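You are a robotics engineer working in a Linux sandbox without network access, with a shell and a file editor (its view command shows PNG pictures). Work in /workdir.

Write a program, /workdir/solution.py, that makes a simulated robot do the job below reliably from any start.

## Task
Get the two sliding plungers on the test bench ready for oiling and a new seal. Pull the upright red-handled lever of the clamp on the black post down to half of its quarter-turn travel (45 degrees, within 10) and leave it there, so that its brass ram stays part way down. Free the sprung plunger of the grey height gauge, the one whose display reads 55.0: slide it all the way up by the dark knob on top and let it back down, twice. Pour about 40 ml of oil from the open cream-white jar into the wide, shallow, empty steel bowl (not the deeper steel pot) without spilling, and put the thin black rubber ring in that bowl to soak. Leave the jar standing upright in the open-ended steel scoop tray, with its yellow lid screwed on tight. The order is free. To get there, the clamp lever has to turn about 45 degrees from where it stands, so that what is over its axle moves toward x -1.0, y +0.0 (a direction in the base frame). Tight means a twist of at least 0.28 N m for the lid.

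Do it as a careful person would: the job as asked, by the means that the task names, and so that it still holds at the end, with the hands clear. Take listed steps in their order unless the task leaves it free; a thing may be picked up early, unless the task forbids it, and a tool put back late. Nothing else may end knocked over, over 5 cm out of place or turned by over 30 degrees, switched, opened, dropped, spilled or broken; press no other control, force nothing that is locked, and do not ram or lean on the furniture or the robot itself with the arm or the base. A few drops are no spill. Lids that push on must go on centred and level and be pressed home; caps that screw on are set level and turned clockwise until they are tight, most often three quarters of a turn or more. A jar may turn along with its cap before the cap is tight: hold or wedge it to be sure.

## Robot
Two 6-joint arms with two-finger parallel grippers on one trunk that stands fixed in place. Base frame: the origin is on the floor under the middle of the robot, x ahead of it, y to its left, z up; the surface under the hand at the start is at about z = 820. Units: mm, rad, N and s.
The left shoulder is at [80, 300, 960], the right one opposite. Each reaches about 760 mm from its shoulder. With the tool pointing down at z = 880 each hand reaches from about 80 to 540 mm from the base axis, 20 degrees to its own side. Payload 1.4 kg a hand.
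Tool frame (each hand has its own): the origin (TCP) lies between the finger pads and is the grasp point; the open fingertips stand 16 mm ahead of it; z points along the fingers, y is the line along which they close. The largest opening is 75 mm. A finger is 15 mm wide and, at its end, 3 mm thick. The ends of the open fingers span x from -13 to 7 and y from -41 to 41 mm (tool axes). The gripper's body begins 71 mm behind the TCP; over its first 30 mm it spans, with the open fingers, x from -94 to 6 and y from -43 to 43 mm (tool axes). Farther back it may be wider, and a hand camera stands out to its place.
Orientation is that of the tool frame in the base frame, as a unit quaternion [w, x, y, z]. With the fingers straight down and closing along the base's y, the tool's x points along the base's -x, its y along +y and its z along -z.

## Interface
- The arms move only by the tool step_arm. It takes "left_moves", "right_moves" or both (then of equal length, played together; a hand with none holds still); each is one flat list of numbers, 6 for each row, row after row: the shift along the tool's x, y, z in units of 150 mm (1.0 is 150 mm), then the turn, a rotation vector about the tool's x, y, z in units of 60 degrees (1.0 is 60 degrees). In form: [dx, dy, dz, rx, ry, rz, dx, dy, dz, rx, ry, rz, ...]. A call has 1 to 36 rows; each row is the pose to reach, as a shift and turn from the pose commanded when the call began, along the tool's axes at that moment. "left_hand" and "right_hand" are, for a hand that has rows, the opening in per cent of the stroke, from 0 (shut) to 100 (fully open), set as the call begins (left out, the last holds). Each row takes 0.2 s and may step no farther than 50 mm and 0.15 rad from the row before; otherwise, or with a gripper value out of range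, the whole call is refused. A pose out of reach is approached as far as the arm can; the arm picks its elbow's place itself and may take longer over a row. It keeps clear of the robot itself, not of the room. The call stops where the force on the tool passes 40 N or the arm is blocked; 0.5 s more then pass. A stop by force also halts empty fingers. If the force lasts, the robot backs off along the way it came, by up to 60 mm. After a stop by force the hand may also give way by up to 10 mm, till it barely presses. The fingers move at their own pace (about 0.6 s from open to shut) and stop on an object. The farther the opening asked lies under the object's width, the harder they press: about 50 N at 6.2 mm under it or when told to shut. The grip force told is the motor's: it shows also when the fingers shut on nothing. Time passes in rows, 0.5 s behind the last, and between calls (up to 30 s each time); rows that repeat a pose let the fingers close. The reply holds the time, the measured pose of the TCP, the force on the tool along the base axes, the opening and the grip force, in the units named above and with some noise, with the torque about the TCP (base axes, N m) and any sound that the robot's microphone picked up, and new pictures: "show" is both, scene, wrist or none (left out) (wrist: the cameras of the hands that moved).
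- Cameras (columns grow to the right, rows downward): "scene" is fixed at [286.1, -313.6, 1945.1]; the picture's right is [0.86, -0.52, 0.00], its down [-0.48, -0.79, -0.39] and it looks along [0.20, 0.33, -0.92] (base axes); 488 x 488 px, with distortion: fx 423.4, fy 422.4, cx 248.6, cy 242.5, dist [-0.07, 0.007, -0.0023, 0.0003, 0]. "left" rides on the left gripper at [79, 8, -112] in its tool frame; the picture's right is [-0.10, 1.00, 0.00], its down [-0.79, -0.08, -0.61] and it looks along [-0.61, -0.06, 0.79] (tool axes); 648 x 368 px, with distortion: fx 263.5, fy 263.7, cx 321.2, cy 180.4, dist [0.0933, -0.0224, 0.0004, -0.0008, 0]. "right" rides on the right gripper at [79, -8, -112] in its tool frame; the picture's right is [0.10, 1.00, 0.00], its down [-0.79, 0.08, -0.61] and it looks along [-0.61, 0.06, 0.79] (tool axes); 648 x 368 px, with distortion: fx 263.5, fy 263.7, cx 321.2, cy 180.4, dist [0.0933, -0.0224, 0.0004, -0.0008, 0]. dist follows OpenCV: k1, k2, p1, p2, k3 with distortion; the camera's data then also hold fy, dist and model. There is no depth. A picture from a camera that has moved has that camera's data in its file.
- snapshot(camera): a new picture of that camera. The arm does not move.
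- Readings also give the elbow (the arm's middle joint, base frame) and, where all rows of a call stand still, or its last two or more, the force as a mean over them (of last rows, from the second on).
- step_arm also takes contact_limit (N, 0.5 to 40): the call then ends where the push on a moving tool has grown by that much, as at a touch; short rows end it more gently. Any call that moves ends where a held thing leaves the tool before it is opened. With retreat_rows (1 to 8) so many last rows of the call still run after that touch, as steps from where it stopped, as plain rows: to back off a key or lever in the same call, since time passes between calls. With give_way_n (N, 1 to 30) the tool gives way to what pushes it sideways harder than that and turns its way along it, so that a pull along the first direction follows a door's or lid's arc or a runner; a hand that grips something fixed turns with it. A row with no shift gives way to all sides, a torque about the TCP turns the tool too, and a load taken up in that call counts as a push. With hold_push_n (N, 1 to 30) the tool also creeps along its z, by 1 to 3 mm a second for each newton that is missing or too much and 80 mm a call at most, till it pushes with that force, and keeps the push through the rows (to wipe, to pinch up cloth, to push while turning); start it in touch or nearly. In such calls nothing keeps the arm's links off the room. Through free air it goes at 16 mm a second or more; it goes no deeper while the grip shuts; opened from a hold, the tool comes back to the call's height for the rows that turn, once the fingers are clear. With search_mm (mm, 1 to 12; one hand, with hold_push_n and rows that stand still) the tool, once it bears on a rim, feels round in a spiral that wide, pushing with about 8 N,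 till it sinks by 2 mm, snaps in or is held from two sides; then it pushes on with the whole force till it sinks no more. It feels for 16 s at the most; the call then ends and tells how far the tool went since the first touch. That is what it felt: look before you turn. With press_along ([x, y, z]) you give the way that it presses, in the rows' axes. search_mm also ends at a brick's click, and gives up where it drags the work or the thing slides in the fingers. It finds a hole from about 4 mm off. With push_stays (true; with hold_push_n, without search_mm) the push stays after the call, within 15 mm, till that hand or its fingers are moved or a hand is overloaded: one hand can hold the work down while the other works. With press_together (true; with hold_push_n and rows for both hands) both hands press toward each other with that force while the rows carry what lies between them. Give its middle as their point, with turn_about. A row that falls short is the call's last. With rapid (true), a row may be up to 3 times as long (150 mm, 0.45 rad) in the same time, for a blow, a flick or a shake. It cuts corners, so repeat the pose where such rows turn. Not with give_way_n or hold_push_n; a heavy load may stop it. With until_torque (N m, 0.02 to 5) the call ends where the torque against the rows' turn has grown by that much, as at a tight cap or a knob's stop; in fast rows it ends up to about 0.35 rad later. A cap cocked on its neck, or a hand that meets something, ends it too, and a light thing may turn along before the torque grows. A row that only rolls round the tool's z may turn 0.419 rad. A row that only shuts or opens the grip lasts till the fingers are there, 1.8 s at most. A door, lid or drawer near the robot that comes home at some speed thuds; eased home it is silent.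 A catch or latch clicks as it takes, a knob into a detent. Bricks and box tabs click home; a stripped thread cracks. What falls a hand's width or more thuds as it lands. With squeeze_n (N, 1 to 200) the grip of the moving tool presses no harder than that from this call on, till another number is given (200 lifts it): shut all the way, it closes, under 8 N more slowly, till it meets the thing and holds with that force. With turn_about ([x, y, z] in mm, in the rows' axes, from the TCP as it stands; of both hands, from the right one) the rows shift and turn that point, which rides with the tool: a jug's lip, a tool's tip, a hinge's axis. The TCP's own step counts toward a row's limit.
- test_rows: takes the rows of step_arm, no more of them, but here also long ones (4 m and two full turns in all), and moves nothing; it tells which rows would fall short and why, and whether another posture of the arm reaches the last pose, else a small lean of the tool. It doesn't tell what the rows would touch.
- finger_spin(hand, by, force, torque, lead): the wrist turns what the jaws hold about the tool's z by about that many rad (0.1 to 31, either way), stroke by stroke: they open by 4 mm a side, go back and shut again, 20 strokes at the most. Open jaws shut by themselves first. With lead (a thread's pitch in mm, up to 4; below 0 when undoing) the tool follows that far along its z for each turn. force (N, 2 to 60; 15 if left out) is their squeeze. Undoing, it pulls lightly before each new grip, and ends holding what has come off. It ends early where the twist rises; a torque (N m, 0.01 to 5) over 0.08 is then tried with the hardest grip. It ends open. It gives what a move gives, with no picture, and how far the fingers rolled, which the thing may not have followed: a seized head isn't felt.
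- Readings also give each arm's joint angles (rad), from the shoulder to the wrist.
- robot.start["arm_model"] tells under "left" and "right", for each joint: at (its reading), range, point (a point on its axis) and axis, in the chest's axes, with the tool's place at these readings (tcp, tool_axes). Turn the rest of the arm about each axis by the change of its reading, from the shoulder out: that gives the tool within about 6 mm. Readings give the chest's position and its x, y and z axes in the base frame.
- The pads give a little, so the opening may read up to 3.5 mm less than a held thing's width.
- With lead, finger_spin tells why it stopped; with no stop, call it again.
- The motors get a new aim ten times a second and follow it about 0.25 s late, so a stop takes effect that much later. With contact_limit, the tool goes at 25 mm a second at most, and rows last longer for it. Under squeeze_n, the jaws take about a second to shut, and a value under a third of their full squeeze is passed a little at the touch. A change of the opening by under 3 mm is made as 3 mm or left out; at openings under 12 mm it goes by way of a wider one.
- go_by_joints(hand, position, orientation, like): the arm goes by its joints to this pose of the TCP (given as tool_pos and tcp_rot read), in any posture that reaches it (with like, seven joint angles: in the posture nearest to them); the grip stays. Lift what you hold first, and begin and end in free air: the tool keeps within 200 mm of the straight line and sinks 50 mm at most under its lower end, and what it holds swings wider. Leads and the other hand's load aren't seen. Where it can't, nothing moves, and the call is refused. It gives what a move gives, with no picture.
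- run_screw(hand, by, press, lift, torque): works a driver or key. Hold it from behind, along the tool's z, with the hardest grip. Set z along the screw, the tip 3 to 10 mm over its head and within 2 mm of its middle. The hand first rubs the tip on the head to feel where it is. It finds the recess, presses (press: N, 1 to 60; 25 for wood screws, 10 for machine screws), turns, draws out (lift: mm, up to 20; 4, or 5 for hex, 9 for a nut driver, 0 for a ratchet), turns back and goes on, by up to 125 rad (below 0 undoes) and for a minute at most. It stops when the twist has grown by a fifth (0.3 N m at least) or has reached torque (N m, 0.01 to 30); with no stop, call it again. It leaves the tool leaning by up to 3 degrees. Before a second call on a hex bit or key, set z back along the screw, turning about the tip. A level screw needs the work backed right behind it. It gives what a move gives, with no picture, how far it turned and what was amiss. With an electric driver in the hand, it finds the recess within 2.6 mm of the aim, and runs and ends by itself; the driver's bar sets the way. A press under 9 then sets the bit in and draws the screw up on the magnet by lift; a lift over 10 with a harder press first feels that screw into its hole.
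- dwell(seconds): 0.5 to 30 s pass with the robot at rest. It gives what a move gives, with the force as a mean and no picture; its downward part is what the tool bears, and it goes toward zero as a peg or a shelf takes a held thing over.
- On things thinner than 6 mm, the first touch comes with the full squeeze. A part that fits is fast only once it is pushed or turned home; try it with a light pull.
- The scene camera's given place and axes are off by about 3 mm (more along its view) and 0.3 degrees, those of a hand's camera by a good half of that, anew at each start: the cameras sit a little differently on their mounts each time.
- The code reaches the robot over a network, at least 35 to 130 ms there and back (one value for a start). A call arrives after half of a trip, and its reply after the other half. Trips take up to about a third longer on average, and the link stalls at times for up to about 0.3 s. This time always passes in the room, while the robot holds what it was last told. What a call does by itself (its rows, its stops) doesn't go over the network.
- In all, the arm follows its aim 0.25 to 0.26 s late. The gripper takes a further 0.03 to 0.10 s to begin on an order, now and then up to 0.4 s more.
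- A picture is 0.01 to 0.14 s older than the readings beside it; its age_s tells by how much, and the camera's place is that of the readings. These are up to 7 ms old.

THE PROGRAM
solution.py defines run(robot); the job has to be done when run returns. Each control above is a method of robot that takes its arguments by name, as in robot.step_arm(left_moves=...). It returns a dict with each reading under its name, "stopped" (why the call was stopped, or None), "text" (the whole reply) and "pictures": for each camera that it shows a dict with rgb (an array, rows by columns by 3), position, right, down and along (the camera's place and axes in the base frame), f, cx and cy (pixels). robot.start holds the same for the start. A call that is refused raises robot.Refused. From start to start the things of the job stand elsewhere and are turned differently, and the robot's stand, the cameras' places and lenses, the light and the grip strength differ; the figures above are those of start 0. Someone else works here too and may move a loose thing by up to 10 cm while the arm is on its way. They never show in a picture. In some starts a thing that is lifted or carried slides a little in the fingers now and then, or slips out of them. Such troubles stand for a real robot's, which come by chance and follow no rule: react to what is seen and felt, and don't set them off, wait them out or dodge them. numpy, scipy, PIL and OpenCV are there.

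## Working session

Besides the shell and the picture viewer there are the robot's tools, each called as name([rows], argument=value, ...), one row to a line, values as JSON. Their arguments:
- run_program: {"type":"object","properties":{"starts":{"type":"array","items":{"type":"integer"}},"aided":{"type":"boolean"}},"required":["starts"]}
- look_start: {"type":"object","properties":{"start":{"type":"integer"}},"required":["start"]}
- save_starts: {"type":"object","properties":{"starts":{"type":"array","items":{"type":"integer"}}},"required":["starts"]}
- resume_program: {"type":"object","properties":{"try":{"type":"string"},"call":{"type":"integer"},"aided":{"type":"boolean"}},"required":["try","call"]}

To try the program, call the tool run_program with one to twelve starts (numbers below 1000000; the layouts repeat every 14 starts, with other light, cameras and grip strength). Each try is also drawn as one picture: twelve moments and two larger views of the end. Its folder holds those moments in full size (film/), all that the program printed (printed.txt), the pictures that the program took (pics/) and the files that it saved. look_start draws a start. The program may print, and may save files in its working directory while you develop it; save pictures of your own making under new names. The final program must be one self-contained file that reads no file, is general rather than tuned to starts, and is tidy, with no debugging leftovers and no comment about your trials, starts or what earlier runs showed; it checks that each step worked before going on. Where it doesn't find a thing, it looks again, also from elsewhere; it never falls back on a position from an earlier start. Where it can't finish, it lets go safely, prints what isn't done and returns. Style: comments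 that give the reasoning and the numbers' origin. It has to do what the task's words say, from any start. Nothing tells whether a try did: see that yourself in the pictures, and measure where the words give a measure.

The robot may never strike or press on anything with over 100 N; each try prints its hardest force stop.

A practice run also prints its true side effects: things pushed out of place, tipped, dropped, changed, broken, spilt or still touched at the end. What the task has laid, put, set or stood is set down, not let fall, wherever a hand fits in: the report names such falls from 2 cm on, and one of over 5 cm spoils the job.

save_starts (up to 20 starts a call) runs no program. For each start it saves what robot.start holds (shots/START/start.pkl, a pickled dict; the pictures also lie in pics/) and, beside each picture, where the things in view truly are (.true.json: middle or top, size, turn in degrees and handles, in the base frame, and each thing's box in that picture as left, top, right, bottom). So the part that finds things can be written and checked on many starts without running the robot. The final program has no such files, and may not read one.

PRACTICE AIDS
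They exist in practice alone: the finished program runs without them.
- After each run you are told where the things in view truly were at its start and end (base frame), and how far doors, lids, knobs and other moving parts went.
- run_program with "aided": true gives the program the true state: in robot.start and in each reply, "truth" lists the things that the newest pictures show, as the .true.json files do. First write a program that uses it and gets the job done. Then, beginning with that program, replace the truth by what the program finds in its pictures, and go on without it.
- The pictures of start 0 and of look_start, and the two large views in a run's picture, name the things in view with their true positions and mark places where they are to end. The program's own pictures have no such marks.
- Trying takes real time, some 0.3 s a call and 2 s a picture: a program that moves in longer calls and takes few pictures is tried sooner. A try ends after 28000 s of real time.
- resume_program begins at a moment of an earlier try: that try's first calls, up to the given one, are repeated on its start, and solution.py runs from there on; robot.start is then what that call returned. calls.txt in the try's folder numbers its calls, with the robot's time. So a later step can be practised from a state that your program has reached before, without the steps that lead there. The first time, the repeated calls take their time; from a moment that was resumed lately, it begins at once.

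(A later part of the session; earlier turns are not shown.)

```bash
cd /workdir/dev; cat hands.py; cat edges.py
```

```text
# ------------------------------------------------------- handling loose things

# Postures for a look round, for the left hand (mirrored for the right): x, y, height over the
# bench, heading, pitch and roll. They stay over the loose things and short of the fixtures,
# and bend the wrist in many ways so that each joint's error shows by itself.
SURVEY = [(300, 370, 165, 10, 85, 0), (340, 290, 160, 25, 75, 70), (330, 190, 160, -15, 88, -55),
          (390, 120, 150, -40, 65, 0), (350, 80, 160, -25, 80, 45), (400, 210, 175, -50, 70, -45),
          (440, 300, 170, -20, 72, 20), (290, 250, 190, -10, 60, -15)]
FACING_BACK = [(400, 120, 280, -5, 24, 0), (400, 320, 285, -22, 24, 0)]     # toward the fixtures
PARK = (250, 420, 200, 30, 65, 0)       # out of the way and out of the scene camera's sight line
OVERHEAD = 120.0        # an empty hand travels this high: well over the closed jar, the tallest thing
SKIM = 18.0             # a load travels only this far over what is under it, so a slip is harmless
# How far from its foot an arm can still point straight down over the standing jar; the
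# left one has to do so higher up, with the lid.
TOP_REACH = {"left": 415.0, "right": 445.0}


def posture(arm, spec, shift=0.0):
    x, y, h, head, pitch, roll = spec
    return at_height((x - shift, arm.out * (y + shift)), h + abs(shift)), aim(arm.out * head, pitch, arm.out * roll)


def hand_shape(arm, opening):
    """Balls that cover the fingers, the gripper's face and the camera: x, y, z and radius."""
    corners = [finger_corners(opening, side) for side in (-1, 1)]
    fingers = np.vstack([np.linspace(c[:4], c[4:], 7).reshape(-1, 3) for c in corners])
    face = plan_grid(-94, 7, -43, 44, -71, 21.5).reshape(-1, 3)
    return np.vstack([np.pad(np.vstack([fingers, face]), ((0, 0), (0, 1))), [*arm.eye, 25]])


def beside(points, posts):
    """The level distance from each point to each post's wall."""
    return np.linalg.norm(points[..., None, :2] - posts[:, :2], axis=-1) - posts[:, 2]


def clearance(shape, poses, posts):
    """The least gap between these balls, at these tool poses, and the posts."""
    points = np.array([p + shape[:, :3] @ R.T for p, R in poses])
    side, above = beside(points, posts), points[..., 2:] - BENCH - posts[:, 3]
    gap = np.hypot(np.maximum(side, 0), np.maximum(above, 0)) + np.minimum(np.maximum(side, above), 0)
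    return float((gap - shape[:, 3:]).min())


class Load:
    """What a hand holds: its foot and axes in the tool frame."""

    def __init__(self, arm, thing, foot, axes=np.eye(3)):
        self.arm, self.thing, self.width = arm, thing, arm.opening
        self.hidden = thing.height < 6      # the fingertips hide so flat a thing
        self.put(foot, axes)

    def put(self, foot, axes):
        self.foot, self.axes = self.arm.R.T @ (foot - self.arm.p), self.arm.R.T @ axes

    def pose(self):
        return self.arm.p + self.arm.R @ self.foot, self.arm.R @ self.axes

    def measure(self, view):
        """Find it afresh in the hand. Returns how far it has slid; infinite if it does not show."""
        if self.hidden:
            return 0.0
        foot, axes = self.pose()
        fits = [fit([view], self.thing.edges, foot - drop * UP, axes, HELD) for drop in (0, 7, 14, 21, 28, 35)]
        found, found_axes, share = max(fits, key=lambda f: f[2] - 0.003 * norm(f[0] - foot))
        if share < 0.5:
            return np.inf
        self.put(found, found_axes)
        return norm(found - foot + self.thing.height / 2 * (found_axes - axes)[:, 2])

    def standing(self, spot, R):
        """The tool's pose, with axes near R, at which it stands upright on the spot."""
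        R = align(R @ self.axes[:, 2], UP) @ R
        return spot - R @ self.foot, R


class Bench:
    """Both arms and what is known of the bench: looking, taking, carrying and setting down."""

    def __init__(self, robot):
        self.robot = robot
        self.left, self.right = self.arms = Arm(robot, "left"), Arm(robot, "right")
        self.left.other, self.right.other = self.right, self.left
        self.ring, self.lid, self.jar, self.closed, self.bowl, self.tray = things()
        self.loose = [self.ring, self.lid, self.jar, self.bowl, self.tray]      # lying about by themselves
        self.scene_errors = self.front = self.gauge = self.clamp = None
        self.rounds = 0     # looks round so far
        self.tries = 0      # failed tries at the present step
        self.mishap = False     # true from a mishap until the hands are free again

    def shift(self, count):
        """0 at first, then ever other offsets: what is tried again is tried from elsewhere."""
        return (0, 25, -25, 45, -45)[count % 5]

    def scene(self):
        return View(self.robot.snapshot(camera="scene")["pictures"]["scene"], errors=self.scene_errors)

    def look_round(self):
        """Picture the bench from many sides, learn the arms' errors, and find everything."""
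        shift, self.rounds = self.shift(self.rounds) / 2, self.rounds + 1
        down, back = [], []
        for arm in self.arms:
            self.rise(arm)
        for arm in self.arms:
            for spec in SURVEY + (FACING_BACK if self.gauge is None or self.clamp is None else []):
                self.travel(arm, *posture(arm, spec, shift))
                (down if spec in SURVEY else back).append(arm.look())
            self.park(arm)
        down.append(self.scene())
        if self.scene_errors is None:
            errors, agreeing = calibrate(down, self.arms)
            if min(agreeing) < 5:
                raise Trouble("too few pictures of the bench agree to tell where the hands truly are")
            self.scene_errors, self.front = errors, bench_front(down)
        for thing in self.loose:
            thing.search(down)
        if back:
            for view in back:
                view.place(view.arm.errors)
            self.gauge = red_patch(back, 176, 191, 45)      # the height of the display's digits
            self.clamp = red_patch(back, AXLE_AT + LEVER_L - 25, AXLE_AT + LEVER_L + 25, 2 * GRIP_R)

    def check_places(self, needed):
        """With the arms parked, make sure that nothing has been moved; else look round again."""
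        if self.scene_errors is not None:
            view = self.scene()
            for thing in self.loose:
                if thing.sure:
                    thing.sure = fit([view], thing.edges, at_height(thing.foot, 0), thing.axes,
                                     STANDING / 3, (2, 2))[2] >= 0.5
        if self.scene_errors is None or any(not t.sure and (t in needed or t.foot is not None) for t in self.loose):
            self.look_round()

    def need(self, *wanted):
        for thing in wanted:
            if not thing.sure:
                raise Trouble(f"the {thing.name} was not found")

    def watch(self, arm):
        """Make sure that the load still sits in the hand as it did. Returns the picture."""
        view = arm.look()
        if arm.load.measure(view) > 7 and not self.mishap:
            raise Trouble(f"the {arm.load.thing.name} has slid in the fingers")
        return view

    def see(self, arm, thing):
        """Take a close look at a thing to learn just where it stands. Returns the picture."""
        if arm.load:
            view = self.watch(arm).without(arm.load.thing.outline(*arm.load.pose(), margin=2))
        else:
            view = arm.look()
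        foot, axes, share = fit([view], thing.edges, at_height(thing.foot, 0), thing.axes, STANDING)
        if share < FOUND or norm(foot - thing.foot) > 18:
            thing.search([view, self.scene()], box_round(thing.foot, 130))
            raise Trouble(f"the {thing.name} is not where it was")
        thing.foot, thing.axes = foot, axes
        return view

    def posts(self, *but):
        """All that is in the way, as upright cylinders."""
        fixtures = [[*p[:2], 45, 320] for p in (self.gauge, self.clamp) if p is not None]
        return np.vstack([np.reshape(fixtures, (-1, 4)), [[0, 0, 100, 1000]]]       # and the robot's trunk
                         + [t.posts() for t in self.loose if t not in but and t.foot is not None])

    def overhead(self, arm, p, R):
        """This pose, raised until the whole hand is over all loose things."""
        shape = hand_shape(arm, WIDE)
        lowest = p[2] + (shape[:, :3] @ R[2] - shape[:, 3]).min()
        return p + max(0, BENCH + OVERHEAD - lowest) * UP, R

    def rise(self, arm):
        p, R = self.overhead(arm, *arm.true_pose(arm.goal))
        if p[2] > arm.p[2] + 10:
            arm.line(p, R)

    def travel(self, arm, p, R, opening=WIDE):
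        """Take an empty hand over everything to a pose, or to above it."""
        self.rise(arm)
        arm.play(arm.sweep([arm.nearest(*self.overhead(arm, p, R))]), opening)

    def parked(self, arm):
        return norm(arm.p - posture(arm, PARK)[0]) < 30

    def park(self, arm):
        if not self.parked(arm):
            self.travel(arm, *posture(arm, PARK))

    def carry(self, arm, p, R):
        """Take a load to a pose, or to above it: low, round things sooner than over them,
        and in short stretches with a look after each, lest a slid load be dragged along."""
        load = arm.load
        poses = [arm.true_pose(arm.goal)] + arm.between(p, R, 15)
        line, axes = (np.array(part) for part in zip(*poses))
        outline = np.pad(load.thing.outline(load.foot, load.axes), ((0, 0), (0, 1)))
        shape = np.vstack([hand_shape(arm, arm.opening), outline])
        offsets, posts = np.einsum("nij,kj->nki", axes, shape[:, :3]), self.posts(load.thing)
        posts = posts[posts[:, 3] < OVERHEAD]
        bow = np.sin(np.linspace(0, np.pi, len(line)))[:, None] * level(heading(line[-1] - line[0]) + 90)
        routes = []
        for swerve in (0, 30, -30, 60, -60, 90, -90):
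            route = line + swerve * bow
            near = beside(route[:, None] + offsets, posts) < SKIM + shape[:, 3:]
            under = (near * posts[:, 3]).max(2)
            route[:, 2] = BENCH + SKIM + (under + shape[:, 3] - offsets[..., 2]).max(1)
            overhang = np.maximum(self.front + load.thing.radius - route[:, 0], 0)
            far = np.maximum(route[:, 0] - max(line[0, 0], line[-1, 0], 480), 0)
            routes.append((route[:, 2].mean() + 5 * (overhang + far).mean() + 0.03 * abs(swerve), route))
        route = min(routes, key=lambda r: r[0])[1]
        route[[0, -1], 2] = np.maximum(route[[0, -1], 2], line[[0, -1], 2])
        # Climb and sink at 45 degrees at most, so that the trailing arm cuts no corner.
        apart = np.linalg.norm(route[:, None, :2] - route[:, :2], axis=2)
        route[:, 2] = (route[:, 2] - apart).max(1)
        poses = list(zip(route, axes))
        ends = [len(poses)] if load.hidden else list(range(2, len(poses) - 1, 4)) + [len(poses)]
        for start, end in zip([0] + ends, ends):
            arm.follow(poses[start:end], step=16, most=30)
            if not load.hidden:
                self.watch(arm)

    def suitability(self, thing, spots, arms):
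        """With how many mm to spare these arms could work on the thing from above at each spot."""
        posts = self.posts(thing)
        # Beside something tall, the fingers need room too.
        room = (beside(spots, posts) - thing.radius - np.where(posts[:, 3] > 20, 40, 12)).min(-1)
        reach = [TOP_REACH[arm.side] - np.linalg.norm((spots - arm.points[0])[..., :2], axis=-1) for arm in arms]
        return np.min([room, spots[..., 0] - self.front - thing.radius - 8] + reach, axis=0)

    def free_spot(self, thing, arms):
        """A spot near the thing that suits these arms, or None."""
        spots = plan_grid(self.front, 500, -400, 400, BENCH, 5).reshape(-1, 3)
        spare = self.suitability(thing, spots, arms)
        best = (np.minimum(spare, 20) - 0.03 * np.linalg.norm(spots - thing.foot, axis=1)).argmax()
        return spots[best] if spare[best] >= -1.5 * self.tries else None

    def grasp_point(self, thing, foot, R):
        height, depth, _ = thing.hold
        return foot + height * UP - depth * R[:, 2]

    def choose_grasp(self, arms, thing, pitches, goal=None):
        """The arm and the axes that take a thing, and bring it to the goal, most steeply,
        with most room round the hand and with a well bent elbow; None if there are none."""
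        posts, choices = self.posts(thing), []
        for arm, pitch, swing in itertools.product(arms, pitches, range(-45, 91, 15)):
            poses = []
            for foot in [thing.foot] + ([] if goal is None else [goal]):
                R = aim(arm.facing(foot) + swing, pitch)
                poses.append((self.grasp_point(thing, foot, R), R))
            qs = [arm.solve(p + 5 * unit(p - arm.points[0]), R) for p, R in poses]
            if all(q is not None for q in qs):
                ways = [(p - back * R[:, 2], R) for p, R in poses for back in (0, 35, 70)]
                gap = clearance(hand_shape(arm, WIDE), ways, posts)
                if gap > 5:
                    merit = (min(gap, 20) + 0.2 * pitch + 20 * min(0.9, *(q[2] for q in qs))
                             - 0.08 * abs(swing - self.shift(self.tries)))
                    choices.append((merit, arm, poses[0][1]))
        return max(choices, key=lambda c: c[0])[1:] if choices else None

    def approach(self, arm, thing, R, aside=0.0):
        """Come at a thing along the fingers, and correct the aim by two looks on the way.
        Returns the point at which to take it, and the pictures with its place in each."""
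        def point():
            return self.grasp_point(thing, thing.foot, R) + aside * R[:, 1]

        self.travel(arm, point() - 120 * R[:, 2], R)
        looks = []
        for back in (120, 70):
            arm.line(point() - back * R[:, 2], R)
            looks.append((self.see(arm, thing), thing.foot))
        return point(), looks

    def reach_round(self, arm, thing, R):
        """Bring the open fingers round a thing. Returns the looks taken on the way."""
        p, looks = self.approach(arm, thing, R)
        arm.line(p - 38 * R[:, 2], R, step=12)
        looks.append((self.see(arm, thing), thing.foot))
        arm.line(self.grasp_point(thing, thing.foot, R), R, step=7)
        return looks

    def shut_on(self, arm, thing):
        """Shut the fingers, and check by their opening that the thing is between them."""
        arm.grip(0)
        width = thing.hold[2]
        if not max(width - 7, width / 2) < arm.opening < width + 4:     # the pads give up to 3.5 mm
            raise Trouble(f"the fingers shut to {arm.opening} mm, not on the {thing.name}")
        arm.load = Load(arm, thing, thing.foot)

    def take(self, arm, R, thing):
        self.reach_round(arm, thing, R)
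        self.shut_on(arm, thing)

    def lower(self, arm, p, R):
        """Lower a load until it rests at this pose, and let go of it."""
        thing = arm.load.thing
        arm.line(p + 12 * UP, R, step=10)
        # Aimed 7 mm too low, the soft arm presses with about 3 N.
        arm.line(p - 7 * UP, R, step=4, touching=True, hold=1)
        if arm.p[2] > p[2] + 9 and not self.mishap:
            raise Trouble(f"the {thing.name} has come to rest too high")
        arm.line(at_height(p, arm.p[2] - BENCH), R, touching=True)
        thing.foot, arm.load = arm.load.pose()[0], None
        arm.grip(min(WIDE, thing.hold[2] + 15))

    def back_off(self, arm, distance=70.0):
        """Draw the hand back along its fingers, or as far as the joints allow."""
        p, R = arm.true_pose(arm.goal)
        for part in (1, 0.7, 0.4):
            with contextlib.suppress(OutOfReach):
                return arm.line(p - part * distance * R[:, 2], R, step=12)

    def resting(self, arm, spot):
        """The pose that stands the load on a spot, with the wrist turned as it is now."""
        return arm.load.standing(spot, yaw(arm.facing(spot) - arm.facing(arm.p)) @ arm.R)

    def set_down(self, arm, spot):
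        """Carry the load to a spot and leave it there, with the open fingers still round it."""
        self.carry(arm, *self.resting(arm, spot))
        self.lower(arm, *self.resting(arm, spot))

    def move(self, thing, spot):
        grasp = self.choose_grasp(self.arms, thing, (90, 80, 70, 62, 55, 45), spot)
        if grasp is None:
            raise Trouble(f"no hand can take the {thing.name} where it is")
        arm = grasp[0]
        self.take(*grasp, thing)
        self.set_down(arm, spot)
        self.back_off(arm, 90)
        self.see(arm, thing)
        self.park(arm)

    def spot_for(self, thing, arm):
        """A spot at which this arm, and the other too if it can be, reaches a thing from above."""
        for arms in (self.arms, [arm]):
            spot = self.free_spot(thing, arms)
            if spot is not None:
                return spot
        raise Trouble(f"there is no free spot for the {thing.name}")

    def from_above(self, arm, thing):
        """Axes with which this arm takes a thing from straight above. A thing that stands
        too far off or too tight for that is first moved, with the fingers at a slant."""
        for _ in range(3):
            grasp = self.choose_grasp([arm], thing, [90])
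            if grasp and (thing is self.lid or self.suitability(thing, thing.foot, [arm]) > -12):
                return grasp[1]
            self.move(thing, self.spot_for(thing, arm))
        raise Trouble(f"the {thing.name} cannot be taken from above")

    def put_away(self, arm):
        """Set the load down on the nearest free spot, however it now sits in the hand."""
        load, posts = arm.load, self.posts(arm.load.thing)
        load.width = arm.opening
        load.measure(arm.look())
        here = load.pose()[0]
        spots = plan_grid(self.front + load.thing.radius + 8, 540, -400, 400, BENCH, 10).reshape(-1, 3)
        spots = spots[beside(spots, posts).min(1) > load.thing.radius + 15 + 5 * self.tries]
        for spot in spots[np.argsort(np.linalg.norm(spots - here, axis=1))]:
            p, R = self.resting(arm, spot)
            if clearance(hand_shape(arm, WIDE), [(p, R)], posts) > 5 and arm.solve(p + 15 * UP, R) is not None:
                return self.set_down(arm, spot)
        raise Trouble(f"there is no free spot for the {load.thing.name}")

    def clear_hands(self):
        """Park both arms. After a mishap, first set down what they hold and free the fingers."""
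        for arm in (self.right, self.left):
            if arm.load and arm.opening > arm.load.thing.hold[2] / 2:
                self.put_away(arm)
            elif arm.load:
                arm.load.thing.sure, arm.load = False, None
            if self.mishap and not self.parked(arm):
                arm.grip(WIDE if arm.opening > 25 else 35)
                self.back_off(arm)
            self.park(arm)
        self.mishap = False

# -------------------------------------------------------------- finding edges

def tint(rgb, name):
    """One number for each pixel, little affected by exposure and colour cast."""
    r, g, b = np.moveaxis(rgb.astype(np.float32), -1, 0)
    if name == "yellow":
        return (np.minimum(r, 1.3 * g) - b) / (r + b + 30) * 2
    if name == "red":
        return (r - np.maximum(g, b)) / (r + 30) * 2
    grey = np.log((r + g + b) / 3 + 15)
    return 0.3 * grey if name == "black" else grey      # for edges far starker than stains


def arc(view, centre, axis, radius, height, part="all", n=60):
    """Points, tangents and outward directions of a circle on a round thing: all of it,
    or the part that is near to or far from the camera."""
    middle = centre + height * axis
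    points = circle(middle, radius, axis, n)
    outward = (points - middle) / radius
    facing = ((view.o - points) * outward).sum(1)
    keep = {"all": np.ones(n, bool), "near": facing > 0, "far": facing < 0}[part]
    return points[keep], np.cross(axis, outward[keep]), outward[keep]


def flanks(view, centre, axis, radius, low, high, n=12):
    """The same for the two straight sides of a cylinder's outline."""
    toward = view.o - centre - ((view.o - centre) @ axis) * axis
    cos = min(1.0, radius / norm(toward))
    sides = [cos * unit(toward) + s * np.sqrt(1 - cos ** 2) * unit(np.cross(axis, toward)) for s in (-1, 1)]
    n = n if cos < 0.8 else 0       # from right above, no sides show
    outward = np.repeat(sides, n, axis=0)
    along = np.tile(np.linspace(low, high, n), 2)[:, None] * axis
    return centre + radius * outward + along, np.tile(axis, (2 * n, 1)), outward


def segment(a, b, outward, n=16):
    """The same for a straight edge, short of its corners."""
    points = a + np.linspace(0.06, 0.94, n)[:, None] * (b - a)
    return points, np.tile(unit(b - a), (n, 1)), np.tile(outward, (n, 1))


def find_edges(view, curve, name, kind, reach):
    """Look across a curve for an edge: a "fall" or "rise" outward, a "step" either way,
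    or a "bright" or "dark" line. For the points in sight, returns them, their pixels'
    normals, how far off the edge lies and how clear it is (0 to 1). Distances are in
    pixels, or in units of 0.7 mm where the camera is so near that a pixel is finer."""
    points, tangents, outward = curve
    if len(points) == 0:
        return points, np.zeros((0, 2)), np.zeros(0), np.zeros(0)
    uv = view.pixels(points)
    along = unit(view.pixels(points + 0.2 * tangents) - uv + 1e-9)
    normal = along[:, ::-1] * [1, -1]
    normal *= np.where(((view.pixels(points + 0.2 * outward) - uv) * normal).sum(1) < 0, -1, 1)[:, None]
    zoom = max(1.0, 0.7 * view.K[0, 0] / norm(points.mean(0) - view.o))
    steps = np.arange(-2 * reach - 5, 2 * reach + 6) / 2
    strip = uv[:, None] + zoom * steps[:, None] * normal[:, None]
    samples = [view.sample(strip + zoom * d * along[:, None]) for d in (-1, 0, 1)]
    v = np.mean([tint(rgb, name) for rgb, _ in samples], axis=0)
    seen = samples[1][1][:, len(steps) // 2 - 5:len(steps) // 2 + 6].all(1)
    rise = v[:, 6:-2] - v[:, 2:-6]
    ridge = v[:, 4:-4] - (v[:, :-8] + v[:, 8:]) / 2
    answer = {"rise": rise, "fall": -rise, "step": np.abs(rise), "bright": ridge, "dark": -ridge}[kind]
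    answer, steps = answer * samples[1][1][:, 4:-4], steps[4:-4]
    soft = np.maximum(answer, 0) / (np.abs(answer) + 0.1)
    best = (soft * np.exp(-0.25 * (steps / reach) ** 2))[:, 1:-1].argmax(1) + 1
    rows = np.arange(len(best))
    for _ in range(3):      # from the weighted choice, climb to the edge's own peak
        best = np.clip(best + np.array([answer[rows, best + d] for d in (-1, 0, 1)]).argmax(0) - 1,
                       1, len(steps) - 2)
    a, b, c = (answer[rows, best + d] for d in (-1, 0, 1))
    shift = steps[best] + 0.5 * np.clip((c - a) / np.maximum(2 * (2 * b - a - c), 1e-6), -1, 1)
    clear = np.clip((b - 0.02) / 0.1, 0, 1)
    return points[seen], normal[seen] / zoom, shift[seen], clear[seen]


def fit(views, edges, centre, axes, freedom, reaches=(9, 6, 4, 2, 2)):
    """Move a thing's model until its edges lie on those in the pictures. `freedom` is how
    far it may be off: along the base's three axes (mm) and about them (degrees). Returns
    its place, its axes, and the share of its edges in sight that were found."""
    scale = np.r_[freedom[:3], np.radians(freedom[3:])]
    x, start, start_axes = np.zeros(6), centre, axes
    for reach in reaches:
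        J, shift, clear = [], [], []
        for view in views:
            for curve, name, kind in edges(view, centre, axes):
                points, normal, d, c = find_edges(view, curve, name, kind, reach)
                if len(points):
                    uv = view.pixels(points)
                    G = np.stack([((view.pixels(points + 0.1 * e) - uv) * normal).sum(1) / 0.1
                                  for e in np.eye(3)], 1)
                    J.append(np.hstack([G, np.cross(points - centre, G)]) * scale)
                    shift.append(d)
                    clear.append(c)
        if sum(map(len, J)) < 15:
            return start, start_axes, 0.0
        J, shift, clear = np.vstack(J), np.concatenate(shift), np.concatenate(clear)
        step = np.zeros(6)
        for width in (reach / 2, reach / 3, reach / 4, reach / 4):
            w = clear / (1 + ((shift - J @ step) / width) ** 2) ** 2
            step = np.linalg.solve(J.T @ (J * w[:, None]) + np.eye(6), J.T @ (w * shift) - x)
        x += step
        centre, axes = start + (x * scale)[:3], turn((x * scale)[3:]) @ start_axes
    return centre, axes, float((clear * (np.abs(shift - J @ step) < 1.0)).mean())
```

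```bash
cd /workdir/dev; cat models.py find.py; cat spy.py; cat devlib.py
```

```text
# --------------------------------------------------------- the things' shapes
# All sizes are in mm, measured in the hand cameras' pictures; heights count from the foot.

JAR_R, JAR_H = 34.0, 88.0
NECK_R, MOUTH_R, NECK_LOW = 25.9, 23.4, 68.2      # outside, inside, and where the inside widens
BORE_R, SHOULDER, JAR_FLOOR = 31.5, 54.0, 3.0     # the inside of the jar's straight part
COLLAR_R, COLLAR_H = 28.6, 71.0                   # the yellow ring under the neck
LID_R, LID_H, LID_SEAT = 29.0, 14.5, 77.0         # the last is its lower edge when screwed on
BOWL_R, BOWL_H, BOWL_FLOOR = 60.0, 54.0, 4.0
RING_R, RING_H = 13.9, 3.5
KNOB_R, KNOB_H, KNOB_AT = 10.5, 18.0, 249.0       # the last is its middle's height at rest
GRIP_R, GRIP_L, LEVER_L, AXLE_AT = 9.5, 60.0, 105.0, 183.0      # LEVER_L: axle to mid-grip
# The tray's floor, from one corner of its open end round to the other, about the place
# where the jar is to stand; and the height of its walls at these corners.
TRAY = np.array([[-96, -74.4, 0], [57.5, -47.2, 0], [57.5, 47.2, 0], [-96, 74.4, 0]])
TRAY_WALLS, TRAY_FLOOR = vec(23, 67.5, 67.5, 23), 2.0


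def body_edges(view, foot, axes):
    """The jar from its rounded foot up to its collar."""
    up = axes[:, 2]
    return [(flanks(view, foot, up, JAR_R, 10, 46), "grey", "step"),
            (arc(view, foot, up, JAR_R - 0.3, 4, "near"), "grey", "step"),
            (arc(view, foot, up, COLLAR_R, COLLAR_H, "near"), "yellow", "fall")]


def jar_edges(view, foot, axes):
    up = axes[:, 2]
    sight = view.o - foot - JAR_H * up
    edges = body_edges(view, foot, axes)
    if norm(sight) > 1.1 * view.K[0, 0]:    # from afar the rim and the collar are mere lines
        return edges[:1] + [(arc(view, foot, up, (NECK_R + MOUTH_R) / 2, JAR_H), "grey", "bright"),
                            (arc(view, foot, up, COLLAR_R - 1, COLLAR_H + 0.7, "near"), "yellow", "bright")]
    edges += [(arc(view, foot, up, NECK_R, COLLAR_H + 1.9, "near"), "yellow", "rise"),
              (flanks(view, foot, up, NECK_R, 75, 87, 4), "grey", "step")]
    if unit(sight) @ up > 0.2:
        edges += [(arc(view, foot, up, NECK_R, JAR_H, "far"), "grey", "step"),
                  (arc(view, foot, up, MOUTH_R, JAR_H, "near"), "grey", "rise")]
    return edges


def lid_edges(view, foot, axes):
    up = axes[:, 2]
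    return [(arc(view, foot, up, LID_R - 0.5, LID_H, "far"), "yellow", "fall"),
            (arc(view, foot, up, LID_R - 0.5, LID_H, "near"), "grey", "fall"),
            (arc(view, foot, up, LID_R, 0, "near"), "yellow", "fall")]


def closed_jar_edges(view, foot, axes):
    up, edges = axes[:, 2], body_edges(view, foot, axes)
    if (view.o - foot) @ up > LID_SEAT + LID_H + 20:
        return edges + lid_edges(view, foot + LID_SEAT * up, axes)[:2]
    return edges + [(flanks(view, foot, up, LID_R, LID_SEAT + 2, LID_SEAT + LID_H - 2, 4), "yellow", "fall")]


def bowl_edges(view, foot, axes):
    up = axes[:, 2]
    return [(arc(view, foot, up, BOWL_R, BOWL_H), "grey", "step"),
            (arc(view, foot, up, 54, 0, "near"), "grey", "rise")]


def ring_edges(view, foot, axes):
    return [(arc(view, foot, axes[:, 2], RING_R, RING_H / 2, n=36), "black", "dark")]


def tray_edges(view, foot, axes):
    low = foot + TRAY @ axes.T + UP
    high = low + TRAY_WALLS[:, None] * UP
    walls = [(k, unit(np.cross(low[k + 1] - low[k], UP))) for k in range(3)]
    # Seen from outside, a wall hides the feet of the others.
    near = [cv2.convexHull(view.pixels(np.vstack([low[k:k + 2], high[k:k + 2]])).astype(np.float32))
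            for k, outward in walls if (view.o - low[k]) @ outward > 0]
    edges = []
    for k, outward in walls:
        curve = segment(low[k], low[k + 1], outward)
        keep = [all(cv2.pointPolygonTest(hull, tuple(uv), True) < 2 for hull in near)
                for uv in view.pixels(curve[0])]
        edges += [(tuple(part[keep] for part in curve), "black", "step"),
                  (segment(high[k], high[k + 1], outward), "black", "step")]
    return edges


def rod_edges(view, middle, up, radius, length, name, kind):
    """The outline of a short rod: its sides, and the half of each end that stands out."""
    ends = [arc(view, middle, up, radius, h, "far" if (view.o - middle - h * up) @ up * h > 0 else "near", 24)
            for h in (-length / 2, length / 2)]
    return [(flanks(view, middle, up, radius, 2 - length / 2, length / 2 - 2), name, kind)] + [
        ((points, tangents, np.tile(way * up, (len(points), 1))), name, kind)
        for (points, tangents, _), way in zip(ends, (-1, 1))]


def knob_edges(view, middle, axes):
    return rod_edges(view, middle, axes[:, 2], KNOB_R, KNOB_H, "grey", "rise")


def lever_edges(view, middle, axes):
    return rod_edges(view, middle, axes[:, 2], GRIP_R, GRIP_L, "red", "fall")

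# ------------------------------------------------------------- finding things

BENCH_BOX = (180, 620, -480, 480)       # x and y ranges in which a hand can take anything
# How far a fit may move a thing that stands, or is held: mm along and degrees about x, y, z.
STANDING, HELD = vec(8, 8, 2, 0.01, 0.01, 4), vec(4, 4, 4, 4, 4, 0.01)
FOUND = 0.4         # share of edges: real things show over half of theirs, bare bench under a third


def plan_view(view, grid, name):
    """A tint of the picture as it would look from above on a level grid, and where it is seen."""
    rgb, seen = view.sample(view.pixels(grid))
    if view.arm:    # a hand's camera is no use far off or at a grazing angle
        away = np.linalg.norm(grid - view.o, axis=2)
        seen &= (away < 480) & (view.o[2] - grid[..., 2] > 0.3 * away)
    return tint(rgb, name), seen


def peaks(scores, apart, n=3):
    """The indices of the n best places that lie some cells apart."""
    scores, found = scores.copy(), []
    for _ in range(n):
        i, j = np.unravel_index(scores.argmax(), scores.shape)
        found.append((i, j))
        scores[max(0, i - apart):i + apart, max(0, j - apart):j + apart] = -9
    return found


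def box_round(p, reach):
    return p[0] - reach, p[0] + reach, p[1] - reach, p[1] + reach


class Thing:
    """A round thing on the bench: how it looks, and where it was last seen. It is first
    spotted by level `circles`: radius, height, the distance from there to either side of
    the edge, the tint, and the kind of edge. `hold` is how it is taken: at what height,
    how far ahead of the TCP on the pads, and how wide it is there."""

    def __init__(self, name, radius, height, edges, circles=None, hold=None):
        self.name, self.radius, self.height = name, radius, height
        self.edges, self.circles, self.hold = edges, circles, hold
        self.foot, self.axes, self.sure = None, np.eye(3), False

    def posts(self):
        """Upright cylinders that it fills: x, y, radius and height."""
        return np.array([[*self.foot[:2], self.radius, self.height]])

    def outline(self, foot, axes, margin=0.0):
        """Points round its foot and its top."""
        up = axes[:, 2]
        return np.vstack([circle(foot + h * up, self.radius + margin, up, 12) for h in (-margin, self.height + margin)])

    def guesses(self, views, box, step=1.25):
        """The places in the box, with axes, round which the circles show best."""
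        total, count = 0, 0
        rows, columns = (int((box[k + 1] - box[k]) / step) for k in (0, 2))
        for radius, height, width, name, kind in self.circles:
            pad = int((radius + width) / step) + 2
            grid = plan_grid(-pad, rows + pad, -pad, columns + pad, 0) * step + [box[0], box[2], BENCH + height]

            def at(image, offset):
                i, j = np.round(offset).astype(int) + pad
                return image[i:i + rows, j:j + columns]

            for view in views:
                image, seen = plan_view(view, grid, name)
                for spoke in circle(np.zeros(3), 1 / step, n=24)[:, :2]:
                    inner, line, outer = (at(image, (radius + d) * spoke) for d in (-width, 0, width))
                    answer = (np.minimum(inner, outer) - line if kind == "dark" else
                              line - np.maximum(inner, outer) if kind == "bright" else
                              (inner - outer) / 3 if kind == "fall" else np.abs(inner - outer))
                    weight = at(seen, (radius - width) * spoke) & at(seen, (radius + width) * spoke)
                    total = total + weight * np.clip(answer, -0.05, 0.25)
                    count = count + weight.astype(np.float32)
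        # Half a blank view is added, so that a glimpse of a few spokes can't score well.
        scores = total / (count + 12 * len(self.circles))
        return [(vec(box[0] + i * step, box[2] + j * step, BENCH), np.eye(3)) for i, j in peaks(scores, 16)]

    def match(self, views, foot, axes):
        """Fit it near a place in each of the pictures that show most of that place from
        nearest. The middle one of three results counts, as one view may be blocked."""
        outline = self.outline(foot, axes)
        views = sorted(views, key=lambda v: norm(v.o - foot) / (v.sample(v.pixels(outline)[None])[1].mean() + 1e-3))
        fits = sorted((fit([view], self.edges, foot, axes, STANDING) for view in views[:3]), key=lambda f: f[2])
        return fits[len(fits) // 2]

    def search(self, views, box=BENCH_BOX):
        """Look for it all over the box. Tells whether it was found."""
        for guess in self.guesses(views, box):
            foot, axes, share = self.match(views, *guess)
            self.sure = share >= FOUND
            if self.sure:
                self.foot, self.axes = foot, axes
                break
        return self.sure


class Tray(Thing):
    def posts(self):
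        corners = np.c_[(self.foot + TRAY @ self.axes.T)[:, :2], np.full(4, 4.0), TRAY_WALLS]
        return np.vstack([np.linspace(a, b, 12) for a, b in zip(corners, corners[1:])])

    def outline(self, foot, axes, margin=0.0):
        low = foot + TRAY @ axes.T
        return np.vstack([low, low + TRAY_WALLS[:, None] * UP])

    def guesses(self, views, box, step=3.0):
        """From every side its three walls are dark, and the floor between them is not."""
        pad = 60
        grid = plan_grid(box[0] - pad * step, box[1] + pad * step, box[2] - pad * step, box[3] + pad * step,
                         BENCH + 8, step)
        images, seen = np.array([plan_view(view, grid, "grey") for view in views]).transpose(1, 0, 2, 3)
        mean = (images * seen).sum(0) / np.maximum(seen.sum(0), 1)
        dark = np.clip(np.percentile(mean[seen.any(0)], 60) - mean, 0, 1.0) * seen.any(0)
        scores = []
        for angle in range(0, 360, 5):
            corners = TRAY @ yaw(angle).T
            wall, floor, outside = np.zeros((3, 2 * pad + 1, 2 * pad + 1), np.float32)
            for image, size, thickness in ((wall, 1.0, 2), (floor, 0.45, 6), (outside, 1.6, 3)):
                pixels = np.round(16 * (corners[:, 1::-1] * size / step + pad)).astype(np.int32)
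                cv2.polylines(image, [pixels], False, 1.0, thickness, shift=4)
            kernel = wall / wall.sum() - 0.6 * floor / floor.sum() - 0.4 * outside / outside.sum()
            scores.append(cv2.filter2D(dark.astype(np.float32), -1, kernel)[pad:-pad, pad:-pad])
        best, angle = np.max(scores, axis=0), 5 * np.argmax(scores, axis=0)
        return [(at_height(grid[i + pad, j + pad], 0), yaw(angle[i, j])) for i, j in peaks(best, 10)]


def things():
    ring = Thing("ring", RING_R + 2, RING_H, ring_edges, [(RING_R, RING_H / 2, 4.0, "grey", "dark")],
                 hold=(0, 16, RING_H))
    lid = Thing("lid", LID_R, LID_H, lid_edges, [(LID_R, LID_H / 2, 9.0, "yellow", "fall")],
                hold=(8, 11, 2 * LID_R))
    jar = Thing("jar", JAR_R, JAR_H, jar_edges, [((NECK_R + MOUTH_R) / 2, JAR_H, 3.5, "grey", "bright"),
                                                 (COLLAR_R - 1, COLLAR_H + 1, 4.5, "yellow", "bright")],
                hold=(38, 0, 2 * JAR_R))
    closed = Thing("closed jar", JAR_R, LID_SEAT + LID_H, closed_jar_edges,
                   [(LID_R, LID_SEAT + LID_H / 2, 9.0, "yellow", "fall")], hold=(LID_SEAT + 8, 9, 2 * LID_R))
    bowl = Thing("bowl", BOWL_R, BOWL_H, bowl_edges, [(BOWL_R - 0.5, BOWL_H, 3.0, "grey", "step")])
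    return ring, lid, jar, closed, bowl, Tray("tray", 90, TRAY_WALLS.max(), tray_edges)


def bench_front(views):
    """The x of the bench's front edge, where the dark floor ends."""
    grid = plan_grid(120, 360, -200, 200, BENCH, 2.0)
    images, seen = np.array([plan_view(view, grid, "grey") for view in views]).transpose(1, 0, 2, 3)
    both = seen[:, 4:] * seen[:, :-4]
    rise = (np.clip(images[:, 4:] - images[:, :-4], -0.5, 0.5) * both).sum((0, 2)) / (both.sum((0, 2)) + 50)
    return grid[rise.argmax() + 2, 0, 0]


def redness(view, points):
    """How red (0 to 1) the picture is at a grid of points; nan where they are out of sight."""
    rgb, seen = view.sample(view.pixels(points))
    return np.where(seen, np.clip((tint(rgb, "red") - 0.3) / 0.6, 0, 1), np.nan)


def red_patch(views, low, high, width):
    """The place at the back of the bench that is red between these heights from every side,
    or None. Other red things lie at other heights, so their sight lines don't meet there."""
    grids = [plan_grid(540, 800, -450, 450, BENCH + h, 2.5) for h in np.linspace(low, high, 5)]
    reds = np.array([cv2.GaussianBlur(np.mean([redness(view, grid) for grid in grids], axis=0), (0, 0), width / 8)
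                     for view in views])
    count = np.isfinite(reds).sum(0)
    scores = np.exp(np.nansum(np.log(reds + 0.01), axis=0) / np.maximum(count, 1)) * (count >= 3)
    best = peaks(scores, 1, 1)[0]
    return at_height(grids[0][best], 0) if scores[best] > 0.35 else None


def lever_way(angle):
    """The direction of the lever when pulled toward the robot by this angle."""
    return turn([0, -np.radians(angle), 0]) @ UP


def lever_angle(views, axle):
    """The angle at which the lever's red grip shows in these pictures, or None."""
    angles = np.arange(-20.0, 110.0)
    radii = np.linspace(LEVER_L - GRIP_L / 2 + 5, LEVER_L + GRIP_L / 2 - 5, 11)
    points = axle + radii[:, None] * np.array([lever_way(a) for a in angles])[:, None]
    red = np.prod([np.nan_to_num(redness(view, points)).mean(1) for view in views], axis=0)
    weight = np.maximum(red - 0.6 * red.max(), 0) * (np.abs(angles - angles[red.argmax()]) < 15)
    return float(weight @ angles / weight.sum()) if red.max() > 0.5 ** len(views) else None


# -------------------------------------------------------------------- the oil

SLICES = np.arange(JAR_FLOOR, JAR_H, 0.25) + 0.125          # heights of thin slices of the jar
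SLICE_R = np.interp(SLICES, [SHOULDER, NECK_LOW], [BORE_R, MOUTH_R])
HEAD = 3.5      # the thick oil all but stops running when it stands this many mm over the lip


def oil_volume(height):
    """The ml in the upright jar when the oil stands this high."""
    return float(np.interp(height, SLICES, np.cumsum(np.pi * SLICE_R ** 2) * 0.25 / 1000))


def oil_kept(tilt):
    """The ml that stay in the jar at this tilt: all up to the level of the lip, and HEAD more."""
    t = np.radians(tilt)
    c = np.clip((MOUTH_R - (JAR_H - SLICES) / np.tan(t) - HEAD / np.sin(t)) / SLICE_R, -1, 1)
    return float((SLICE_R ** 2 * (np.arccos(c) - c * np.sqrt(1 - c * c))).sum() * 0.25 / 1000)


def oil_profile(view, foot):
    """For each slice of the standing jar, how much lighter the far wall looks just below
    it than just above it, through the mouth; nan where it is out of sight."""
    away = heading(foot - view.o)
    spokes = np.array([level(away + a) for a in range(-45, 46)])
    wall = foot + SLICES[:, None, None] * UP + SLICE_R[:, None, None] * spokes
    rgb, seen = view.sample(view.pixels(wall))
    for h in (JAR_H, NECK_LOW):
        part = (foot[2] + h - view.o[2]) / (wall[..., 2:] - view.o[2])
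        seen &= np.linalg.norm((view.o + part * (wall - view.o) - foot)[..., :2], axis=2) < MOUTH_R - 1.2
    grey = cv2.blur(tint(rgb, "grey"), (5, 7))
    step = np.roll(grey, 5, 0) - np.roll(grey, -5, 0)
    seen = np.roll(seen, 8, 0) & np.roll(seen, -8, 0)
    count = seen.sum(1)
    return np.where(count >= 20, (np.clip(step, -0.4, 0.4) * seen).sum(1) / np.maximum(count, 1), np.nan)


def oil_height(profiles):
    """Where the oil's sheen begins in these profiles, or None if no clear step shows."""
    count = np.isfinite(profiles).sum(0)
    step = np.nansum(profiles, axis=0) / np.sqrt(np.maximum(count, 1))
    return float(SLICES[step.argmax()]) if step.max() > 0.06 else None


import pickle as _pk, builtins as _bi, traceback as _tb
_f=open('out.txt','w')
def P(*a): _bi.print(*a,file=_f,flush=True)
def print(*a): P('>>>',*a); _bi.print(*a)
class Spy:
    def __init__(s,r): s.r=r; s.start=r.start; s.Refused=r.Refused; s.log=[]; s.tag=''; s.truth=r.start.get('truth'); s.n=0; s.t=0
    def __getattr__(s,n):
        f=getattr(s.r,n)
        def g(**kw):
            r=f(**kw); s.n+=1; s.t=r.get('time',s.t)
            if r.get('truth'): s.truth=r['truth']
            if r.get('stopped'): P('   STOP',s.n,r['stopped'][:110])
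            snd=[l for l in r['text'].split('\n') if 'heard' in l]
            if snd: P('   ',snd)
            s.log.append((n,kw,{k:x for k,x in r.items() if k!='pictures'},s.tag)); return r
        return g
_views=[]; _spy=[]; _plays=[]; _arms=[]; _fits=[]; _stack=[]
_quiet=[]
_TN={'body':'assembly oil jar','ring':'rubber o-ring','lid':'lid','bowl':'weighing bowl','jar':'assembly oil jar','closed_jar':'assembly oil jar','tray':'steel scoop tray goal','knob':'gauge lifting knob','lever':'clamp lever'}
def _tr(n):
    t=next((t for t in _spy[0].truth or [] if t['name']==_TN.get(n,n)),None)
    return '' if not t else ' '.join(f'{k[0]}={t[k]}' for k in ('centre','top','tilt','now') if k in t)
_vi=View.__init__
def _init(self,*a,**k):
    _vi(self,*a,**k); self.i=len(_views); _views.append(self); self.tag='.'.join(_stack[-2:]); self.call=_spy[0].n; self.truth=_spy[0].truth
    if self.arm: self.opening=self.arm.opening
View.__init__=_init
_pl=Arm.play
def _play(self,qs,opening=None,**o):
    e=dict(side=self.side,q0=self.q.copy(),qs=np.array(qs),opening=opening,o=o,call=_spy[0].n,tag='.'.join(_stack)); _plays.append(e)
    try: _pl(self,qs,opening,**o)
    finally:
        e.update(q1=self.q.copy(),F=self.force,T=self.torque,open=self.opening)
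        if 'look_round' not in _stack and 'park' not in _stack and 'travel' not in _stack:
            P(f'    {_spy[0].n} {self.side[0]} n{len(qs)} p={self.p.round(1)} e={(self.p-self.true_pose(qs[-1])[0]).round(1)} F={self.force.round(0)} o={self.opening}'+(f' T={self.torque[2]:.2f}/{self.other.torque[2]:.2f}' if 'twist' in _stack else ''))
Arm.play=_play
_ai=Arm.__init__
def _ainit(self,*a): _ai(self,*a); _arms.append(self)
Arm.__init__=_ainit
_fit=fit
def fit(views,edges,centre,axes,freedom,*a):
    r=_fit(views,edges,centre,axes,freedom,*a); n=edges.__name__[:-6]
    _fits.append(dict(views=[v.i for v in views],name=n,c0=centre,a0=axes,r=r,tag='.'.join(_stack),clear=None if views[0].clear is _views[views[0].i].clear else np.packbits(views[0].clear>0),freedom=freedom))
    if 'look_round' not in _stack and not _quiet: P(f'  fit v{views[-1].i} {n} {r[0].round(1)} d={(r[0]-centre).round(1)} tilt={np.degrees(np.arccos(min(1,r[1][2,2]))):.1f} share={r[2]:.2f}',_tr(n))
    return r
_oh=oil_height
def oil_height(ps):
    h=_oh(ps); P('  OIL',h,h and round(oil_volume(h),1),[(float(SLICES[np.nanargmax(p)]),round(float(np.nanmax(p)),2)) for p in ps if np.isfinite(p).any()]); return h
_la=lever_angle
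def lever_angle(*a):
    r=_la(*a); P('  LEVER',r,_tr('lever')); return r
def _wrap(cls,name):
    f=getattr(cls,name)
    def g(self,*a,**k):
        _stack.append(name); _spy[0].tag=name
        if name not in('travel','park','see','twist','clear_hands','watch'): P(f'[{_spy[0].n} t{_spy[0].t}] {name}',*[getattr(x,'name',getattr(x,'side',np.round(x,1) if isinstance(x,(np.ndarray,float)) and np.ndim(x)<2 else '')) for x in a])
        try: return f(self,*a,**k)
        finally:
            _stack.pop()
            if name=='look_round': P('  found',[(t.name,t.sure,None if t.foot is None else t.foot[:2].round()) for t in self.loose],self.front,self.gauge,self.clamp)
    setattr(cls,name,g)
for _n in 'look_round check_places see travel park carry approach shut_on lower set_down move clear_hands put_away watch jar_hangs soak_ring take_ring pour_oil gauge_oil tip_out stow_jar twist start_lid tighten put_in_tray home_in free_plunger pull_lever'.split(): _wrap(Job,_n)
_run=run
def run(robot):
    np.set_printoptions(precision=2,suppress=True,linewidth=200)
    r=Spy(robot); _spy.append(r)
    try: _run(r)
    except Exception: P(_tb.format_exc()); raise
    finally:
        arms={a.side:{k:x for k,x in a.__dict__.items() if k not in('robot','other','load')} for a in _arms}
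        V=[dict(v.__dict__,arm=v.arm.side if v.arm else None,rgb=cv2.imencode('.png',v.rgb)[1],clear=cv2.imencode('.png',v.clear)[1]) for v in _views]
        _pk.dump(dict(arms=arms,views=V,calls=r.log,truth0=robot.start.get('truth'),plays=_plays,fits=_fits,start={k:x for k,x in robot.start.items() if k!='pictures'}),open('log.pkl','wb'))
_fo=Arm.follow
def _follow(self,poses,step=25.0,most=0,hold=0,**o):
    _fo(self,poses,step,most,hold,**o)
    if hold>=20:
        self.look(); ax=self.load.pose()[1][:,2]; gx=(poses[-1][1]@self.load.axes)[:,2]
        P('  HOLD aimed %.1f believed %.1f'%(np.degrees(np.arccos(gx[2])),np.degrees(np.arccos(ax[2]))),_tr('jar'))
Arm.follow=_follow
_me=Load.measure
def _measure(self,view):
    _quiet.append(1); n=len(_fits); r=_me(self,view); _quiet.pop()
    if not self.hidden:
        c,a=self.pose(); P(f'  held v{view.i} {self.thing.name} {c.round(1)} tilt={np.degrees(np.arccos(min(1,a[2,2]))):.1f} slid={r:.1f}',np.round([f['r'][2] for f in _fits[n:]],2),_tr(self.thing.name.replace(' ','_')))
    return r
Load.measure=_measure
import pickle,sys,os,time
from core import *
np.set_printoptions(precision=2,suppress=True,linewidth=170)
class FakeRobot:
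    def __init__(s,start): s.start=start
def arms_of(s):
    r=FakeRobot(pickle.load(open(f'/workdir/shots/{s}/start.pkl','rb'))); return Arm(r,'left'),Arm(r,'right')
def save(name,rgb,sc=1):
    if sc!=1: rgb=cv2.resize(rgb,None,fx=sc,fy=sc,interpolation=cv2.INTER_CUBIC)
    cv2.imwrite('/workdir/v/'+name+'.png',rgb[...,::-1] if rgb.ndim==3 else rgb)
def tile(ims,cols):
    h=max(i.shape[0] for i in ims); w=max(i.shape[1] for i in ims); rows=(len(ims)+cols-1)//cols
    M=np.zeros((rows*h,cols*w,3),np.uint8)
    for k,i in enumerate(ims): M[k//cols*h:k//cols*h+i.shape[0],k%cols*w:k%cols*w+i.shape[1]]=i if i.ndim==3 else i[...,None]
    return M
import glob
def load(run):
    if not os.path.isdir(run): run=sorted(glob.glob(f'/workdir/runs/{run}*'))[-1]
    d=pickle.load(open(run+'/log.pkl','rb')); arms={}
    for k,x in d['arms'].items(): a=Arm.__new__(Arm); a.__dict__.update(x); a.load=None; arms[k]=a
    V=[]
    for x in d['views']: v=View.__new__(View); v.__dict__.update(x); v.arm=arms.get(x['arm']); V.append(v)
    for v in V:
        if v.rgb.ndim<3: v.rgb=cv2.imdecode(v.rgb,1); v.clear=cv2.imdecode(v.clear,0)
    d['V']=V; d['A']=arms; return d
def truth(T,name): return next((t for t in T if t['name']==name and 'centre' in t),None)
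def draw(v,curves,box=None,sc=4,gamma=1):
    if box is None:
        uv=v.pixels(np.vstack(curves)); lo=np.maximum(uv.min(0)-15,0).astype(int); hi=(uv.max(0)+15).astype(int); box=(*lo,*hi)
    im=v.rgb[box[1]:box[3],box[0]:box[2]]; im=(255*(im/255.)**gamma).astype(np.uint8)
    im=cv2.resize(im,None,fx=sc,fy=sc,interpolation=cv2.INTER_CUBIC)
    cols=[(255,0,0),(0,255,0),(0,128,255),(255,0,255),(0,255,255)]
    for k,c in enumerate(curves):
        for u in (v.pixels(c)-box[:2]+.5)*sc-.5: cv2.circle(im,(int(round(u[0])),int(round(u[1]))),1,cols[k%5],-1)
    return im
def side_view(v,c,w,h0,h1,sc=5,gamma=0.7,n=None):
    d=unit((c-v.o)*[1,1,0]) if n is None else n; r=np.cross(d,UP); a,b=np.meshgrid(np.arange(-w,w,1/sc),np.arange(h1,h0,-1/sc))
    G=at_height(c,0)+a[...,None]*r+b[...,None]*UP
    im=cv2.remap(v.rgb,v.pixels(G).astype(np.float32),None,cv2.INTER_CUBIC); im=(255*(im/255.)**gamma).astype(np.uint8)
    for k in range(-w//10*10,w,10): im[::4,int((k+w)*sc)]=(255,0,0) if k==0 else (0,255,0)
    for k in range(h0//10*10+10,h1,10):
        im[int((h1-k)*sc),::4]=(0,255,0); cv2.putText(im,str(k),(0,int((h1-k)*sc)),0,.4,(255,255,0))
    return im
exec(open('/workdir/dev/edges.py').read())
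def shape_fit(views,edges,x0,sig,reaches=(4,3,2,2,2)):
    x=np.array(x0,float); sig=np.array(sig,float)
    for reach in reaches:
        J,S,C=[],[],[]
        for v in views:
            E=edges(v,x); D=[edges(v,x+np.eye(len(x))[k]*1e-4) for k in range(len(x))]
            for g,(cur,name,kind) in enumerate(E):
                if any(len(d[g][0][0])!=len(cur[0]) for d in D): continue
                p,n,s,c=find_edges(v,cur,name,kind,reach)
                if not len(p): continue
                idx=[np.flatnonzero((cur[0]==q).all(1))[0] for q in p]; uv=v.pixels(p)
                J.append(np.stack([((v.pixels(d[g][0][0][idx])-uv)*n).sum(1)*1e4 for d in D],1)*sig); S.append(s); C.append(c)
        J,S,C=np.vstack(J),np.concatenate(S),np.concatenate(C); st=np.zeros(len(x))
        for wd in (reach/2,reach/3,reach/4,reach/4):
            w=C/(1+((S-J@st)/wd)**2)**2; st=np.linalg.solve(J.T@(J*w[:,None])+np.eye(len(x)),J.T@(w*S))
        x+=st*sig
    return x,float((C*(np.abs(S)<1)).mean())
def plot(x,ys,lo=None,hi=None,w=560,h=300,title='',xt=5,cols=None):
    im=np.full((h,w,3),255,np.uint8); ys=[np.asarray(y,float) for y in ys]
    lo=min(np.nanmin(y) for y in ys) if lo is None else lo; hi=max(np.nanmax(y) for y in ys) if hi is None else hi
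    X=lambda a:(np.asarray(a)-x[0])/(x[-1]-x[0])*(w-1); Y=lambda a:(h-15)*(1-(a-lo)/(hi-lo+1e-9))
    for t in np.arange(np.ceil(x[0]/xt)*xt,x[-1],xt): cv2.line(im,(int(X(t)),0),(int(X(t)),h),(220,220,220)); cv2.putText(im,'%g'%t,(int(X(t))-6,h-3),0,.35,(0,0,0))
    C=cols or [(255,0,0),(0,160,0),(0,0,255),(255,0,255),(0,180,180),(200,150,0),(0,0,0),(128,128,128)]
    for k,y in enumerate(ys):
        ok=np.isfinite(y); cv2.polylines(im,[(np.c_[X(x),np.clip(Y(np.nan_to_num(y)),-50,h+50)][ok]*16).astype(np.int32)],False,C[k%len(C)],1,cv2.LINE_AA,4)
    cv2.putText(im,f'{title} [{lo:.3g},{hi:.3g}]',(3,12),0,.45,(0,0,0)); cv2.rectangle(im,(0,0),(w-1,h-1),(0,0,0)); return im
SURV=[f'022_start{s}' for s in (28,29,30,31,32,33,34,36,37,38,40,41)]+['006']
def survey(run):
    d=load(run); T={}
    for v in [None]+d['V']:
        for t in (d['truth0'] if v is None else v.truth or []):
            T.setdefault(t['name']+('' if 'centre' in t else ' goal'),t)
    return d,T
exec(open('/workdir/dev/models.py').read())
for _p in ('find','hands','job'): exec(open(f'/workdir/dev/{_p}.py').read())
NAMES=dict(ring='rubber o-ring',lid='lid',bowl='weighing bowl',jar='assembly oil jar')

RUNS25=['024']+sorted(os.path.basename(p) for p in glob.glob('/workdir/runs/025_*'))
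def remask(v):
    o,R=v.o,v.R; arm=v.arm; v.clear=np.full(v.rgb.shape[:2],255,np.uint8); v.o,v.R=arm.eye,arm.eye_axes
    for side in (-1,1): cv2.fillConvexPoly(v.clear,cv2.convexHull(v.pixels(finger_corners(v.opening,side)).astype(np.int32)),0)
    v.clear[int(v.pixels(vec(7,0,-70))[0,1]):]=0; v.clear=cv2.erode(v.clear,np.ones((11,11),np.uint8)); v.o,v.R=o,R
```

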